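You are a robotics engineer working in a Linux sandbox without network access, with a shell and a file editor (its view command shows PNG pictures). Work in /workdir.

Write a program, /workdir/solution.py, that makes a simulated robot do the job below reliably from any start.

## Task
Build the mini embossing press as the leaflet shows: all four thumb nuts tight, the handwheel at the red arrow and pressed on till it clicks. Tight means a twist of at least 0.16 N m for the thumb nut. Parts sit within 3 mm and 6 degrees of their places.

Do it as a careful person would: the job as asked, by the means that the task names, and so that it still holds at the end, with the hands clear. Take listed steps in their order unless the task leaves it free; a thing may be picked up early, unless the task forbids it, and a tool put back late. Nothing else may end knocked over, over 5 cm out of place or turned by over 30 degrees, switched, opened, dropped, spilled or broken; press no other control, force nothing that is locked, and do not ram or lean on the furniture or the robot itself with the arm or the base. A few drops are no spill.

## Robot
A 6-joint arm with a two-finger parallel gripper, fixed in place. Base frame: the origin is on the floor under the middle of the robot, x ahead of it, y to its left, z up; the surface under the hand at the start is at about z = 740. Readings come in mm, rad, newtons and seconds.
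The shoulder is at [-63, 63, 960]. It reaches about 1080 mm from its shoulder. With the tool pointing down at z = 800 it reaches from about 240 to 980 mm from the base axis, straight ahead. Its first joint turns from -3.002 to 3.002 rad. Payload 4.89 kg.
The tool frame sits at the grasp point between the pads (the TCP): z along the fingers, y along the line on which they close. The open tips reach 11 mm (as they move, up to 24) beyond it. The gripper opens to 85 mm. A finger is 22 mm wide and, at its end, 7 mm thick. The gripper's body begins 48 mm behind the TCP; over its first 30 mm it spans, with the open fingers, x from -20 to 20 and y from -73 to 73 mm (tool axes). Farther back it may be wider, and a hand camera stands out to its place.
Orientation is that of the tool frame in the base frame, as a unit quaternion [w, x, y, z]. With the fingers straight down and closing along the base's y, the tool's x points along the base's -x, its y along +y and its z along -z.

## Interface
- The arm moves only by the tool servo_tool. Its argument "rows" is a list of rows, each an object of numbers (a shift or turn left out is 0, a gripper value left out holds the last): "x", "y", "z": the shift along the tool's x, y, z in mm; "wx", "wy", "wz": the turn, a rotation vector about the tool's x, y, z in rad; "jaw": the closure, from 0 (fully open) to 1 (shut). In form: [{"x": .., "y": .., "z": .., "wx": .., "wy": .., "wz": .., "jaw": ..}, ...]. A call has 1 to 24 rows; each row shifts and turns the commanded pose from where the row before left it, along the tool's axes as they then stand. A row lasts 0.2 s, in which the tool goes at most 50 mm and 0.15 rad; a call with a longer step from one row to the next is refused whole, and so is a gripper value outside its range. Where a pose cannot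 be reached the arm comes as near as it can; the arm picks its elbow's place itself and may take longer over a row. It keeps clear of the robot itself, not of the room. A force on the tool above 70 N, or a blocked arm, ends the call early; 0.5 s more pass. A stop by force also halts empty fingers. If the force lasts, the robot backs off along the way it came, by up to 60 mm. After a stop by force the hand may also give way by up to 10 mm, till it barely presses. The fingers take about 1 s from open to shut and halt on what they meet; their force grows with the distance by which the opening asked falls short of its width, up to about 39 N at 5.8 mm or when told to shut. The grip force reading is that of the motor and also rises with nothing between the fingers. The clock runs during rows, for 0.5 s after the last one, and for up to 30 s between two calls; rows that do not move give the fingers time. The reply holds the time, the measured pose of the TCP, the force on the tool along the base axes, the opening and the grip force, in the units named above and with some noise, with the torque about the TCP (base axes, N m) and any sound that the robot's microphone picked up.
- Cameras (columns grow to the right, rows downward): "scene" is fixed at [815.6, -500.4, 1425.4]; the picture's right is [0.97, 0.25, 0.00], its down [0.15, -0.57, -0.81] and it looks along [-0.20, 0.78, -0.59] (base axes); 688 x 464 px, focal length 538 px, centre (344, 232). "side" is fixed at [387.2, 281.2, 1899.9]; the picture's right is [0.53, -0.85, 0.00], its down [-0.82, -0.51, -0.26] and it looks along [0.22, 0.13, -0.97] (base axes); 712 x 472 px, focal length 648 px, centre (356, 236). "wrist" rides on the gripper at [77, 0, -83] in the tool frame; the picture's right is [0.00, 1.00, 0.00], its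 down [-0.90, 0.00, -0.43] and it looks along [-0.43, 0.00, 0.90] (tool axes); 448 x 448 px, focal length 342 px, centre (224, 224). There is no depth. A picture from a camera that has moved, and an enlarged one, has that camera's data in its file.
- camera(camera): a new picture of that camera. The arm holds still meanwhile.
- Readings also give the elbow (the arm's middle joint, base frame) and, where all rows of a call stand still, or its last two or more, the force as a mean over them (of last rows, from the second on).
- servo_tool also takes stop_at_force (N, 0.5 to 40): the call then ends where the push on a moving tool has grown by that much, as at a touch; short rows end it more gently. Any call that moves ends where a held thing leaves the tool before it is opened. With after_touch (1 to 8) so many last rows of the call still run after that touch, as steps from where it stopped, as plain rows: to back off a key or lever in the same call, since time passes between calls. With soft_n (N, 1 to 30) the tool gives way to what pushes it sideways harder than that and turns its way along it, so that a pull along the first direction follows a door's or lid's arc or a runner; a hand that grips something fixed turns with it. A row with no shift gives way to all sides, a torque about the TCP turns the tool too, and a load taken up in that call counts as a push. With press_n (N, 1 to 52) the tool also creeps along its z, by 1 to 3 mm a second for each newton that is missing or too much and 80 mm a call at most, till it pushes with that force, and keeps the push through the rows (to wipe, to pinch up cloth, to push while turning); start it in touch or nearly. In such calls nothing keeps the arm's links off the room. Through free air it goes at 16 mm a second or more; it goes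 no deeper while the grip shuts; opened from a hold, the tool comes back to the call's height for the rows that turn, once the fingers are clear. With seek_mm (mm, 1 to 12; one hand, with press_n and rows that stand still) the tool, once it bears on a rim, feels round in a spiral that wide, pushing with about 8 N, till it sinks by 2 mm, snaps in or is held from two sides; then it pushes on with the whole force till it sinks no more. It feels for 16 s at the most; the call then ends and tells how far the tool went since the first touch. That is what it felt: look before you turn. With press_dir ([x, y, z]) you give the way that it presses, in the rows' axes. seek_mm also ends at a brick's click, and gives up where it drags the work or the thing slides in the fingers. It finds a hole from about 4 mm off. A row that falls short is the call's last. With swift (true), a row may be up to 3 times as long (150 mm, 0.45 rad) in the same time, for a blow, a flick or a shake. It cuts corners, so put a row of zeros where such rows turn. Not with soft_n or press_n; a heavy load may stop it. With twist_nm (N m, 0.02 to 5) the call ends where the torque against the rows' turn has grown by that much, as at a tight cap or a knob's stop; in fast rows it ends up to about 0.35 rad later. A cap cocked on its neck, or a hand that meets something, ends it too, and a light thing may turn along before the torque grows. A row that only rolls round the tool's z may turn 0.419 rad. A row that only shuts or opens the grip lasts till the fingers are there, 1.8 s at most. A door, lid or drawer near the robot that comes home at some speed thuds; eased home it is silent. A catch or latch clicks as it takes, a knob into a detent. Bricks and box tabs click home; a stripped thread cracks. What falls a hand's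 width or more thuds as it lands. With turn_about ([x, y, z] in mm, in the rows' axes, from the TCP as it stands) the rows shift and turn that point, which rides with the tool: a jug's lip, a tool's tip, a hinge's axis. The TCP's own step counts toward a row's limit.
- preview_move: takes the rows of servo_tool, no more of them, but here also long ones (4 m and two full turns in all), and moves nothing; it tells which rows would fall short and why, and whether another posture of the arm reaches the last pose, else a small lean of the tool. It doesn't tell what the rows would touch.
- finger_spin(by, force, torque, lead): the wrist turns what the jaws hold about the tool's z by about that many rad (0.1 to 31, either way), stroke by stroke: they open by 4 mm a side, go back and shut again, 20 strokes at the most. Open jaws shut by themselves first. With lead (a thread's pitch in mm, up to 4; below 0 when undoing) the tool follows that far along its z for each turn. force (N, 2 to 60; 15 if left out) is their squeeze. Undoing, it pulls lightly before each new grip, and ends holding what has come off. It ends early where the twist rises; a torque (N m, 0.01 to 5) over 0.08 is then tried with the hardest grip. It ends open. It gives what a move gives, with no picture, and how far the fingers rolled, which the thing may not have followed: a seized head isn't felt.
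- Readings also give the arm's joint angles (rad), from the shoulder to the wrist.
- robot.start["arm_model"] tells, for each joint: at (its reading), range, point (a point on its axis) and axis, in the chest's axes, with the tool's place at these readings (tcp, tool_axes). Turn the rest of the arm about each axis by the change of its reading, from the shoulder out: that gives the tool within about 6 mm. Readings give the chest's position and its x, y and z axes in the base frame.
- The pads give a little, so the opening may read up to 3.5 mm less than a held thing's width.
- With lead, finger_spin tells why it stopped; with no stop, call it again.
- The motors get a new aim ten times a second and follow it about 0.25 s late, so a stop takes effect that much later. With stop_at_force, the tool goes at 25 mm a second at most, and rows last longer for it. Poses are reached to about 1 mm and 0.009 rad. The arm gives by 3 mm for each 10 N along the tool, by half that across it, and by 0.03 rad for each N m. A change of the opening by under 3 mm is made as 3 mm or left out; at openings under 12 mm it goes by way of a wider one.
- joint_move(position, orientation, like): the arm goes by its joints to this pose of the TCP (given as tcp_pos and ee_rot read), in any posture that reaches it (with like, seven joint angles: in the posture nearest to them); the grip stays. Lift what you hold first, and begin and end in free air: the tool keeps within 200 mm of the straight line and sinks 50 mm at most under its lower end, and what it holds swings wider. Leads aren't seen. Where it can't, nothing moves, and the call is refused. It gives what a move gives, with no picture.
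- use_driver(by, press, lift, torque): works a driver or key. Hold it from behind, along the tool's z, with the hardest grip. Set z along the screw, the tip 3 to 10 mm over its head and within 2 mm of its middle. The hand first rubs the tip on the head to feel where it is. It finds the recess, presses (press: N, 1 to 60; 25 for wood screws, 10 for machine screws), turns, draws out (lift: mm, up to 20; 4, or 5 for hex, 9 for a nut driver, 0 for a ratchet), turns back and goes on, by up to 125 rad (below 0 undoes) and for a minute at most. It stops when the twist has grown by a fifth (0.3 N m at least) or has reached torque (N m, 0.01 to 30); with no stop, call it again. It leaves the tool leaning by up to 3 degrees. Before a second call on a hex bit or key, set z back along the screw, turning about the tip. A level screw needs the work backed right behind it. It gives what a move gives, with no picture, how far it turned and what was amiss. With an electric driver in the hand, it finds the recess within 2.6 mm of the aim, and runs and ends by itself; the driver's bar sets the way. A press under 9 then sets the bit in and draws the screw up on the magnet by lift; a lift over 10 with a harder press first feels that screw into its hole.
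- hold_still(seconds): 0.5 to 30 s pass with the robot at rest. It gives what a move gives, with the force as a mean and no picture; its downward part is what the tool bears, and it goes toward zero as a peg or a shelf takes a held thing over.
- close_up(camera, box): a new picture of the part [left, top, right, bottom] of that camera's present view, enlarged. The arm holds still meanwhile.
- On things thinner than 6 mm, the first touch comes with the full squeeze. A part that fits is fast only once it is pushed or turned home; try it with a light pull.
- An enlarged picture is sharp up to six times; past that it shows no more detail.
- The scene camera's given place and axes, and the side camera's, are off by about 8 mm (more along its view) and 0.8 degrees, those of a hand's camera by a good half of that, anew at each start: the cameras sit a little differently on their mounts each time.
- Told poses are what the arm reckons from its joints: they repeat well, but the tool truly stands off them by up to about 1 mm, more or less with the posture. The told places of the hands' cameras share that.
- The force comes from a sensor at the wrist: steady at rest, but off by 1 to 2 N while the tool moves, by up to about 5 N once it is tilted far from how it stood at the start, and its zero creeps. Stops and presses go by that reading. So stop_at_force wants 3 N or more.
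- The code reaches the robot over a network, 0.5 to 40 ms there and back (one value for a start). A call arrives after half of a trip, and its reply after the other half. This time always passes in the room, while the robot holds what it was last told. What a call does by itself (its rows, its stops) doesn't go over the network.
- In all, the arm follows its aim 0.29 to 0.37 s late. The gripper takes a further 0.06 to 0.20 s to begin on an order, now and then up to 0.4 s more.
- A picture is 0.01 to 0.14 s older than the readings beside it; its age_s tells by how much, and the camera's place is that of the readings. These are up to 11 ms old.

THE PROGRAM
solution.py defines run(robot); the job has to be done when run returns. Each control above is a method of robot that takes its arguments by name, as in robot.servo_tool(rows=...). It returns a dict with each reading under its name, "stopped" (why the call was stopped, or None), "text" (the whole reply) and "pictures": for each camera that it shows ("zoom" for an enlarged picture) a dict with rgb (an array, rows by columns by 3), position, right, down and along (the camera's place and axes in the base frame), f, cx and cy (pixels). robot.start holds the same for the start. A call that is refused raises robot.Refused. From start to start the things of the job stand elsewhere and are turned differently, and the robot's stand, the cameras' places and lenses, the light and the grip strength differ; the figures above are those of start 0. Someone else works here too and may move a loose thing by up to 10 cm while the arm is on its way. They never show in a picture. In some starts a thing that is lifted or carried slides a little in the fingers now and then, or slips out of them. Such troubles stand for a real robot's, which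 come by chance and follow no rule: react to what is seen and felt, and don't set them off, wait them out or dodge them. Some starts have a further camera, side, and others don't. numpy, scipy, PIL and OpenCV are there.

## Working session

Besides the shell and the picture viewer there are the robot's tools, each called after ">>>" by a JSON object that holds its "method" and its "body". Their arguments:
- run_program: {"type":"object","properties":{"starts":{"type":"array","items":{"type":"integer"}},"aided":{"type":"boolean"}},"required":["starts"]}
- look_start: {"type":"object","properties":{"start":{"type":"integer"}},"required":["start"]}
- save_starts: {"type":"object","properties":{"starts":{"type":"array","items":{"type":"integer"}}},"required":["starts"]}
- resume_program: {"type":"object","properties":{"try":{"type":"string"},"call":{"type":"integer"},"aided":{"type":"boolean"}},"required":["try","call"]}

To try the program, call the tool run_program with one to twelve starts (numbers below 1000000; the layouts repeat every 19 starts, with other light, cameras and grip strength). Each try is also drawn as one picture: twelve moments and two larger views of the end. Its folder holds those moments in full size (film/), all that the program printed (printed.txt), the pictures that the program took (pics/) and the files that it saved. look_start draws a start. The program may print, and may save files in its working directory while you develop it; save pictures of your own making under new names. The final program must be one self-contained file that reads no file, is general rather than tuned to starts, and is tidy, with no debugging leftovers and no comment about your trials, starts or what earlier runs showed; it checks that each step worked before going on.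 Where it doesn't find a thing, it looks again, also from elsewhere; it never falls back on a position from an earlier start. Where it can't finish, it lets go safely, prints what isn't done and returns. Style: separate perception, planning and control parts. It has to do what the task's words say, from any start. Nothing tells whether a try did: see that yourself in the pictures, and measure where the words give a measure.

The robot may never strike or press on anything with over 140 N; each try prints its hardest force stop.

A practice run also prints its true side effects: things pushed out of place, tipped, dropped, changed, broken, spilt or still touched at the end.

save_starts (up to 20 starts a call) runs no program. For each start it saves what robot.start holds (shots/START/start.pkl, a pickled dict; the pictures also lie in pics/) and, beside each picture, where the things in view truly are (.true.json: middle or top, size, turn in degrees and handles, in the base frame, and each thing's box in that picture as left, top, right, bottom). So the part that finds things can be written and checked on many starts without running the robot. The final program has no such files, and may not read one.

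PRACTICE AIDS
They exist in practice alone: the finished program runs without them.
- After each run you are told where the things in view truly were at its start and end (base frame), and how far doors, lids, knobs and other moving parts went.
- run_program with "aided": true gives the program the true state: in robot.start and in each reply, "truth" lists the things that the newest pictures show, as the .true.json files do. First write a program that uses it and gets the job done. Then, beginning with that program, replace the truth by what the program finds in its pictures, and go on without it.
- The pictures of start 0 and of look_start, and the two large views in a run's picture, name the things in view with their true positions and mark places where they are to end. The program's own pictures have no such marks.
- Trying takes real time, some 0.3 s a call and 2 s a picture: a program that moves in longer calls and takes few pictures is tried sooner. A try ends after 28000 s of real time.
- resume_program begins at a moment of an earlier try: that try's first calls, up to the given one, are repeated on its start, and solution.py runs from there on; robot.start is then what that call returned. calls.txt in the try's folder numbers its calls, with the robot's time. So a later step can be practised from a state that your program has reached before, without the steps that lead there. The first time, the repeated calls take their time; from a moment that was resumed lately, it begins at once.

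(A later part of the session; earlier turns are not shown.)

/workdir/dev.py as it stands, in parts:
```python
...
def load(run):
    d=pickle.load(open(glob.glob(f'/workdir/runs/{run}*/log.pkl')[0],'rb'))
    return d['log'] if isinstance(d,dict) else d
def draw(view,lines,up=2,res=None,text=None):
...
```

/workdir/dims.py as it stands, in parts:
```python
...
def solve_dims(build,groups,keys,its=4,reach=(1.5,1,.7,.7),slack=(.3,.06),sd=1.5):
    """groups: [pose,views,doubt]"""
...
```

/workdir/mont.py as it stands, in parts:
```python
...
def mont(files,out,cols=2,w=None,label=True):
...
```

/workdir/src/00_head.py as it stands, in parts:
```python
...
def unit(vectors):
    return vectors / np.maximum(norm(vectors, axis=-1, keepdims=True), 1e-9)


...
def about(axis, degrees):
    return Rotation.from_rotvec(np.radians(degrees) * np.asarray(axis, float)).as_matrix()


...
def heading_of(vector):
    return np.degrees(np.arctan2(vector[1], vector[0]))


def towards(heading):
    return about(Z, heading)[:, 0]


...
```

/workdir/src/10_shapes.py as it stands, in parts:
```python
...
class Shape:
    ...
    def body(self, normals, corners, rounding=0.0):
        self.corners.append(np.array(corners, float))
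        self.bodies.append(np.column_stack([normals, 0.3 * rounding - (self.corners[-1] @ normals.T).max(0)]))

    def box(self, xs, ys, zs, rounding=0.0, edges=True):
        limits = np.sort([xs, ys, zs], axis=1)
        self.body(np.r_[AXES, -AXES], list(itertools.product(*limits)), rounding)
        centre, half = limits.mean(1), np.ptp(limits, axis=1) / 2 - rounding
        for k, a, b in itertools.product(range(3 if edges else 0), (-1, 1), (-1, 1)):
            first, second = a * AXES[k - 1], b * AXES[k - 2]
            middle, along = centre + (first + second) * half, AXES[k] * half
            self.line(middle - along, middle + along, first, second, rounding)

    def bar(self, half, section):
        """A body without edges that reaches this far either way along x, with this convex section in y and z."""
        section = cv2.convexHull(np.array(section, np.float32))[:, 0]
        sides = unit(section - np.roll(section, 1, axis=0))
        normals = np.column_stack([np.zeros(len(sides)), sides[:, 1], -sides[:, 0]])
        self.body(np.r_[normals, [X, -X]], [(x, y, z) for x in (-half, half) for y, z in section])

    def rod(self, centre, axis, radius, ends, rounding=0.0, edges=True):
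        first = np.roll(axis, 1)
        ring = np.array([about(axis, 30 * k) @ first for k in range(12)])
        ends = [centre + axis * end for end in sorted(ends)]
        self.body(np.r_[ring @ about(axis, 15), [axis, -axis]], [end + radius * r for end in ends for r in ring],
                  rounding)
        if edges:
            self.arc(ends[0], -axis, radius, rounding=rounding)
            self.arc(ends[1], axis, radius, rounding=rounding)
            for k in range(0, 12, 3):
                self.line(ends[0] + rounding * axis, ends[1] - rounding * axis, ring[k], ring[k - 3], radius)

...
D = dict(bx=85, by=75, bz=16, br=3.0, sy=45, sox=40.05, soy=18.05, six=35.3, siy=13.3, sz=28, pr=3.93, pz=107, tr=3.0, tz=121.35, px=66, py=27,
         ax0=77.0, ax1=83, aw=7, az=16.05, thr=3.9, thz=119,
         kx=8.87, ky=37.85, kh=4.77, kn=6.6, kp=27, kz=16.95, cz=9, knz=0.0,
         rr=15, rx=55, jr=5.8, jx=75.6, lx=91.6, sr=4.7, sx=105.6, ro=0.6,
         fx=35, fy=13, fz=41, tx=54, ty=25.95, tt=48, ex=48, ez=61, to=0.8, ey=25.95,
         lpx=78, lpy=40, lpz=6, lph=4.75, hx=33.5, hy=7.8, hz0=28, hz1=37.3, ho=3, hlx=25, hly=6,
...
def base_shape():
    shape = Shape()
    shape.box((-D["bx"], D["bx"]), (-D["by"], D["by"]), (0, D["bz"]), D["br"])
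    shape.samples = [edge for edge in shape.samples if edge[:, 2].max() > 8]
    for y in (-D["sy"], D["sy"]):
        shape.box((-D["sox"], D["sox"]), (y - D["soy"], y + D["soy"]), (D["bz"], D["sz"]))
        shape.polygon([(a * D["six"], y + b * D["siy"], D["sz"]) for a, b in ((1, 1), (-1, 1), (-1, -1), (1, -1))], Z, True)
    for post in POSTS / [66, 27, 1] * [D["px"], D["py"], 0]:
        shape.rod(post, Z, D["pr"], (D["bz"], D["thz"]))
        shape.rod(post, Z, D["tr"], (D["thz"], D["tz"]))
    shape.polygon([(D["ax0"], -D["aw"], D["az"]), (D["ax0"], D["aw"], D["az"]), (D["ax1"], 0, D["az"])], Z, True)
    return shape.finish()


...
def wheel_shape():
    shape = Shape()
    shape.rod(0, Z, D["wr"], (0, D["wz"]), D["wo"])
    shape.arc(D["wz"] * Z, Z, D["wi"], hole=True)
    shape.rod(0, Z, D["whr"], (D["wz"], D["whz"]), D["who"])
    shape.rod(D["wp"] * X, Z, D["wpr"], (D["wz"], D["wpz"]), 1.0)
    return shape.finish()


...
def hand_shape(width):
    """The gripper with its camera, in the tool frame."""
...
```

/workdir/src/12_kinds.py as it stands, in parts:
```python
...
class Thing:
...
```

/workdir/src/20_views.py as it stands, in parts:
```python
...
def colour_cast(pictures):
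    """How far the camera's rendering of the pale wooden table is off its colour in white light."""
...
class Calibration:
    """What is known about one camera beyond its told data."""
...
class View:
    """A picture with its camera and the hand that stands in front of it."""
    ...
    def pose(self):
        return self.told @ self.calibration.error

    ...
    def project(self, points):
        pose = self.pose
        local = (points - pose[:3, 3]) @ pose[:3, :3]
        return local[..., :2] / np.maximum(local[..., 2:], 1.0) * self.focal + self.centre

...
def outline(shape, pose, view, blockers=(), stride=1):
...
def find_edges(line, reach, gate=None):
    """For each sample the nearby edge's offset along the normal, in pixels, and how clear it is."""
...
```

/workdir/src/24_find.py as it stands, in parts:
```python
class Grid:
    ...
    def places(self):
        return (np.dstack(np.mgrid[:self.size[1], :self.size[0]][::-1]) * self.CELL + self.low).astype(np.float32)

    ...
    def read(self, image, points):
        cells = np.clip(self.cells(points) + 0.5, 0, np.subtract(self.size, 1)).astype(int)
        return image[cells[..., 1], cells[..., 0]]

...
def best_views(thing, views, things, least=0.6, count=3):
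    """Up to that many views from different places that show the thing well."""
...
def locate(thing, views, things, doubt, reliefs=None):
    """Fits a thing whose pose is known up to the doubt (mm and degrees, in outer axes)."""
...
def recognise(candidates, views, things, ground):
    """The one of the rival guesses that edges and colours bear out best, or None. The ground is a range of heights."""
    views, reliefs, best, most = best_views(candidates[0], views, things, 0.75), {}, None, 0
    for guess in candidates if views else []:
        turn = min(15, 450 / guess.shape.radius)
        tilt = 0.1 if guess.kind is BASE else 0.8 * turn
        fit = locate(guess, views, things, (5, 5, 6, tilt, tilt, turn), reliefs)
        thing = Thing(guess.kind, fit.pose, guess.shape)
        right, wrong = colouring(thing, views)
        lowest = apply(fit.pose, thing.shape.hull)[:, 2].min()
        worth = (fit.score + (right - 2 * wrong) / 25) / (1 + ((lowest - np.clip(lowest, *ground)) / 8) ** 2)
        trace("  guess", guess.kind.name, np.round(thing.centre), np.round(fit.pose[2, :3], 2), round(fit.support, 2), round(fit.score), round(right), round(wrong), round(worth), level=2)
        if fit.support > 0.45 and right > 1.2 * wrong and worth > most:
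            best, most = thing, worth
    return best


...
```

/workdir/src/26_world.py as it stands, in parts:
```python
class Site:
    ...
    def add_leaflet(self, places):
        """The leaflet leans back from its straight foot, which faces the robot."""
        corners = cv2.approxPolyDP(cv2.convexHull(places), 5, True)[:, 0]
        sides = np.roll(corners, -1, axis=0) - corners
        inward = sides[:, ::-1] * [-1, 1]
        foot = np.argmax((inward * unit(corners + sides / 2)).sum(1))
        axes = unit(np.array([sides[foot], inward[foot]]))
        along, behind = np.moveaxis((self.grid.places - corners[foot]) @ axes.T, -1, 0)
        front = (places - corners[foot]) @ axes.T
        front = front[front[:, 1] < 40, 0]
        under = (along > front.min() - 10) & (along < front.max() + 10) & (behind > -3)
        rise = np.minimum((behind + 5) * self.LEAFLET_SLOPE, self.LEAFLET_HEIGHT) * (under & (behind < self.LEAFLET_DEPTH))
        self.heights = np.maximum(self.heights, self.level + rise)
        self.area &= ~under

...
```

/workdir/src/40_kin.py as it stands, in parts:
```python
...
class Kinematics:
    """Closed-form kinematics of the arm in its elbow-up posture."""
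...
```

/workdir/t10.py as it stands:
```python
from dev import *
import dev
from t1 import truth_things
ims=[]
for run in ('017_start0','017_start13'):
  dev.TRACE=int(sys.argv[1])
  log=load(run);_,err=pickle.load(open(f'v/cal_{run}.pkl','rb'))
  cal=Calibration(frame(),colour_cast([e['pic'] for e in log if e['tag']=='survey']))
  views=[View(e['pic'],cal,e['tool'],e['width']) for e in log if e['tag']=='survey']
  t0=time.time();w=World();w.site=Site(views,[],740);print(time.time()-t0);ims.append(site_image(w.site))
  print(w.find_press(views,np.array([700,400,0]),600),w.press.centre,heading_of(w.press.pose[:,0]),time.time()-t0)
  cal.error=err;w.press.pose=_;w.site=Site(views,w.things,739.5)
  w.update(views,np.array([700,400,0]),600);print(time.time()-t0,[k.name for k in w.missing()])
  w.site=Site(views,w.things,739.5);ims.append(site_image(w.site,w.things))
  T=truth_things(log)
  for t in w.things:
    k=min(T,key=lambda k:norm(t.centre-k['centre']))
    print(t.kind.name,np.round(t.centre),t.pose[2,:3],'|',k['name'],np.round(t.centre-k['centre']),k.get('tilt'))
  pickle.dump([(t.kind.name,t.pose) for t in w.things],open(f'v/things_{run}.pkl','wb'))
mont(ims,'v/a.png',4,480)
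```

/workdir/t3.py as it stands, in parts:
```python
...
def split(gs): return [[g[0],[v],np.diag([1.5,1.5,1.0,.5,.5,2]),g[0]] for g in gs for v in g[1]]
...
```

View /workdir/v/a.png

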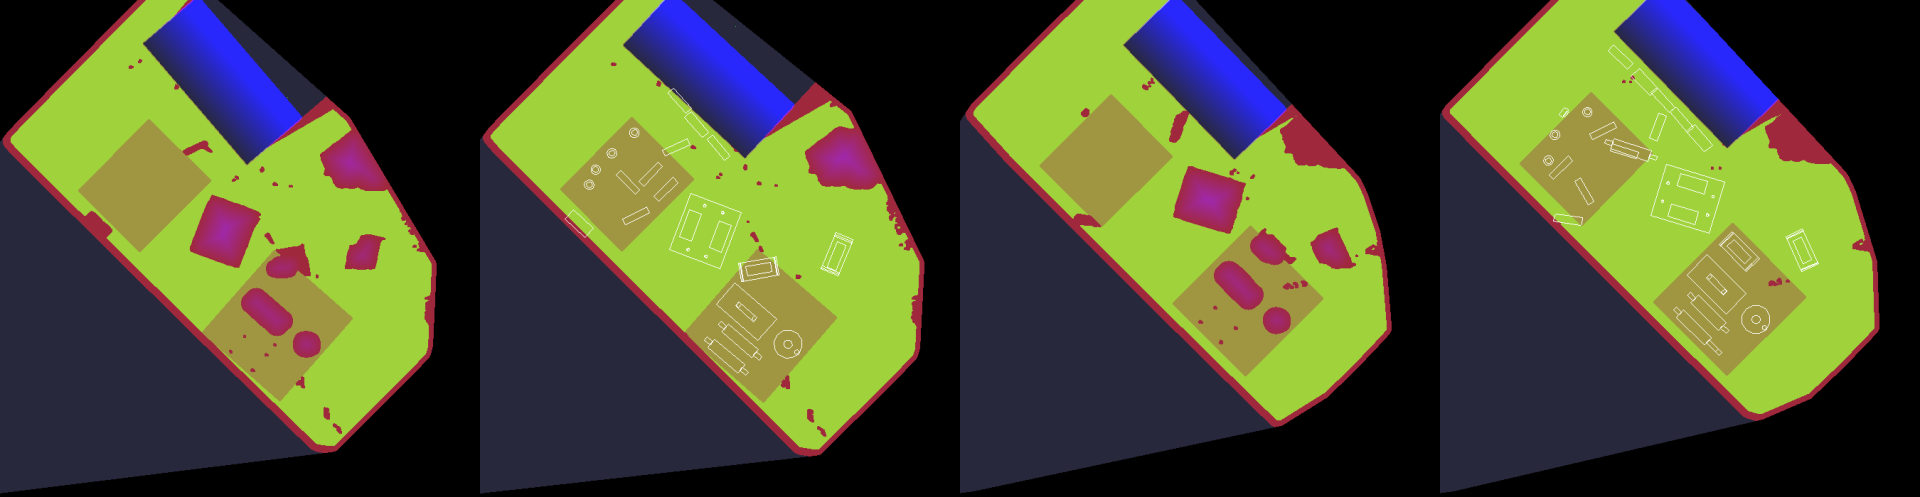

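```bash
cd /workdir; python - <<'E'
s=open('src/26_world.py').read()
a=s.index('        corners = cv2.approxPolyDP'); b=s.index('        under = ')
s=s[:a]+'''        def straightness(heading):
            depths = places @ towards(heading)[:2]
            return np.sum(depths < depths.min() + 8)

        turn = about(Z, max(heading_of(places.mean(0)) + np.arange(-45, 45, 0.5), key=straightness))[:2, :2]
        depths, sideways = (places @ turn).T
        behind, along = np.moveaxis(self.grid.places @ turn - [np.percentile(depths, 0.5), 0], -1, 0)
        front = sideways[depths < depths.min() + 40]
'''+s[b:]
s=s.replace("(behind > -3)","(behind > -5)")
open('src/26_world.py','w').write(s)

s=open('src/24_find.py').read()
s=s.replace('''        worth = (fit.score + (right - 2 * wrong) / 25) / (1 + ((lowest - np.clip(lowest, *ground)) / 8) ** 2)''','''        afloat = abs(lowest - np.clip(lowest, *ground))
        worth = (fit.score + (right - 2 * wrong) / 25) / (1 + (afloat / 8) ** 2)''')
s=s.replace("right > 1.2 * wrong and worth > most","right > 1.2 * wrong and afloat < (20 if guess.kind is BASE else 10) and worth > most")
open('src/24_find.py','w').write(s)

s=open('src/10_shapes.py').read()
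a=s.index('    def bar(self'); b=s.index('    def rod(self')
s=s[:a]+'''    def prism(self, axis, ends, section):
        """A body without edges along one of the axes, with this convex section in the two next axes."""
        section = cv2.convexHull(np.array(section, np.float32))[:, 0] @ [np.roll(axis, 1), np.roll(axis, 2)]
        normals = unit(np.cross(section - np.roll(section, 1, axis=0), axis))
        self.body(np.r_[normals, [axis, -axis]], [corner + end * axis for end in ends for corner in section])

'''+s[b:]
import re
s=re.sub(r'shape\.bar\(([\d.]+), ',r'shape.prism(X, (-\1, \1), ',s)
s=s.replace('''        shape.box((-D["sox"], D["sox"]), (y - D["soy"], y + D["soy"]), (D["bz"], D["sz"]))
''','''        shape.box((-D["sox"], D["sox"]), (y - D["soy"], y + D["soy"]), (D["bz"], D["sz"]), solid=False)
        for side in (-1, 1):
            shape.box((side * D["six"], side * D["sox"]), (y - D["soy"], y + D["soy"]), (D["bz"], D["sz"]), edges=False)
            shape.box((-D["six"], D["six"]), (y + side * D["siy"], y + side * D["soy"]), (D["bz"], D["sz"]), edges=False)
''')
s=s.replace('''    def box(self, xs, ys, zs, rounding=0.0, edges=True):
        limits = np.sort([xs, ys, zs], axis=1)
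        self.body(np.r_[AXES, -AXES], list(itertools.product(*limits)), rounding)
''','''    def box(self, xs, ys, zs, rounding=0.0, edges=True, solid=True):
        limits = np.sort([xs, ys, zs], axis=1)
        if solid:
            self.body(np.r_[AXES, -AXES], list(itertools.product(*limits)), rounding)
''')
s=s.replace('''    shape.rod(0, Z, D["wr"], (0, D["wz"]), D["wo"])
''','''    shape.rod(0, Z, D["wr"], (0, D["wz"]), D["wo"], solid=False)
    shape.rod(0, Z, D["wr"] - 1, (0, D["ww"]), edges=False)
    for heading in range(0, 360, 30):
        shape.prism(Z, (0, D["wz"] - 0.3), [r * towards(heading + k)[:2] for r in (D["wi"] + 1.3, D["wr"] - 0.3) for k in (0, 30)])
''')
s=s.replace('shape.rod(0, Z, D["whr"], (D["wz"], D["whz"]), D["who"])','shape.rod(0, Z, D["whr"], (D["ww"], D["whz"]), D["who"])')
s=s.replace('''    def rod(self, centre, axis, radius, ends, rounding=0.0, edges=True):''','''    def rod(self, centre, axis, radius, ends, rounding=0.0, edges=True, solid=True):''')
s=s.replace('''        self.body(np.r_[ring @ about(axis, 15), [axis, -axis]], [end + radius * r for end in ends for r in ring],
                  rounding)
''','''        if solid:
            self.body(np.r_[ring @ about(axis, 15), [axis, -axis]], [end + radius * r for end in ends for r in ring],
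                      rounding)
''')
open('src/10_shapes.py','w').write(s)
E
cat > t11.py <<'E'
from dev import *
s=pickle.load(open('shots/0/start.pkl','rb'));print(Kinematics(s).limits)
for w in (18,60,85):print(len(hand_shape(w).skin))
print([len(k.shape.skin) for k in ORDER+(BASE,)])
from dims import solve_dims
K={k.name:k for k in ORDER}
gw=[];gn=[];ims=[]
for run in ('017_start0','017_start13'):
  log=load(run);_,err=pickle.load(open(f'v/cal_{run}.pkl','rb'))
  cal=Calibration(err,colour_cast([e['pic'] for e in log if e['tag']=='survey']))
  views=[View(e['pic'],cal,e['tool'],e['width']) for e in log if e['tag'] in('part','partz')]
  things=[Thing(K[n],p) for n,p in pickle.load(open(f'v/things_{run}.pkl','rb')) if n in K]
  for t in things:
    if t.kind in (WHEEL,NUT):
      vs=best_views(t,views,things,.9,6);f=locate(t,vs,things,(2,2,2,3,3,5));print(t.kind.name,len(vs),f.pose[:3,3],f.pose[2,:3],round(f.support,2))
      (gw if t.kind is WHEEL else gn).append([f.pose,vs,np.diag([3,3,3,5,5,5.])])
sh=solve_dims(wheel_shape,gw,'wr wz wi ww whr whz wp wpr wpz wo who'.split())
for g in gw:
  print(g[0][:3,3])
  for v in g[1][:2]:
    l=outline(sh,g[0],v);im=draw(v,[l],4,[find_edges(l,2)]);c=(v.project(g[0][:3,3]+10*Z)*4).astype(int).clip(240,448*4-240);ims.append(im[c[1]-240:c[1]+240,c[0]-240:c[0]+240])
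sh=solve_dims(nut_shape,gn,'nr nz0 nc nh ncz'.split())
for g in gn[-4:]:
  v=g[1][0];l=outline(sh,g[0],v);ims.append(cv2.resize(draw(v,[l],1,[find_edges(l,2)]),(480,480)))
mont(ims,'v/a.png',4)
E
python t10.py 0 | cut -c1-110 | grep -v -E "\[.?.?[0-3]\. +-?[0-3]\. +-?[0-4]\.\]"; python t11.py
```

```text
0.6902236938476562
True [677.09 396.13 790.33] 69.6381897858747 1.4063379764556885
16.26479697227478 ['long drive roller']
handwheel [915.  79. 760.] [0.01 0.01 1.  ] | short idle roller [136. -10.  -3.] 90
feed table [1052.  329.  767.] [-0.18 -0.02  0.98] | feed table [ 5.  9. -4.] 0
short idle roller [742.  46. 762.] [-0.03 -0.02  1.  ] | long drive roller [-11.  10.  -1.] 90
bearing cap [601. 634. 748.] [-0.04  0.09  1.  ] | bearing cap [ 3.  2. -5.] 7
bearing cap [505. 888. 759.] [ 0.98  0.1  -0.19] | thumb nut [ 23. 215.   4.] 0
0.6402010917663574
True [748.41 486.24 787.35] 163.27044700715547 1.0569443702697754
15.07706093788147 []
handwheel [938. 149. 762.] [-0.01  0.    1.  ] | short idle roller [135. -18.  -1.] 90
foot bearing [667. 768. 770.] [ 0.4  -0.08  0.91] | double bearing [ 8. 79. 13.] 0
bearing cap [781. 658. 762.] [ 0.96 -0.06 -0.27] | double bearing [122. -31.   5.] 0
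bearing cap [550. 895. 760.] [ 0.97  0.04 -0.25] | thumb nut [ 86. 162.   5.] 0
bearing cap [727. 715. 762.] [ 0.97 -0.12 -0.2 ] | double bearing [68. 26.  5.] 0
[[-2.97  2.97]
 [-1.66  1.95]
 [ 0.03  2.86]
 [-1.15  4.76]
 [-2.97  2.97]
 [-3.05  3.05]]
1689
1803
1675
[262, 1002, 850, 262, 866, 440, 852, 266, 1708, 3680]
handwheel 4 [915.07  78.8  744.43] [0. 0. 1.] 0.66
thumb nut 6 [483.22 673.9  754.35] [0.01 0.02 1.  ] 0.77
thumb nut 6 [353.52 528.44 754.66] [-0.   -0.01  1.  ] 0.73
thumb nut 6 [374.22 571.59 755.19] [0. 0. 1.] 0.72
thumb nut 6 [419.53 617.41 754.02] [0.01 0.05 1.  ] 0.75
handwheel 5 [937.41 148.68 745.82] [-0. -0.  1.] 0.69
thumb nut 6 [372.89 668.72 755.14] [0.02 0.02 1.  ] 0.85
thumb nut 6 [464.07 732.9  755.41] [0.   0.01 1.  ] 0.86
thumb nut 6 [354.41 596.56 755.51] [0.01 0.01 1.  ] 0.66
thumb nut 6 [399.18 731.04 751.82] [ 1.   -0.01 -0.  ] 0.76
support [0.74 0.77]
wr=40.23(0.08), wz=11.41(0.16), wi=33.96(0.05), ww=2.38(0.44), whr=11.64(0.08), whz=25.75(0.39), wp=32.91(0.13), wpr=5.81(0.06), wpz=32.57(0.26), wo=1.24(0.23), who=-0.70(0.15)
[914.71  78.8  746.15]
[937.33 148.69 747.17]
support [0.79 0.77 0.77 0.78 0.88 0.88 0.78 0.82]
nr=13.57(0.01), nz0=-3.53(0.06), nc=7.91(0.08), nh=4.21(0.02), ncz=-7.57(0.07)
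```

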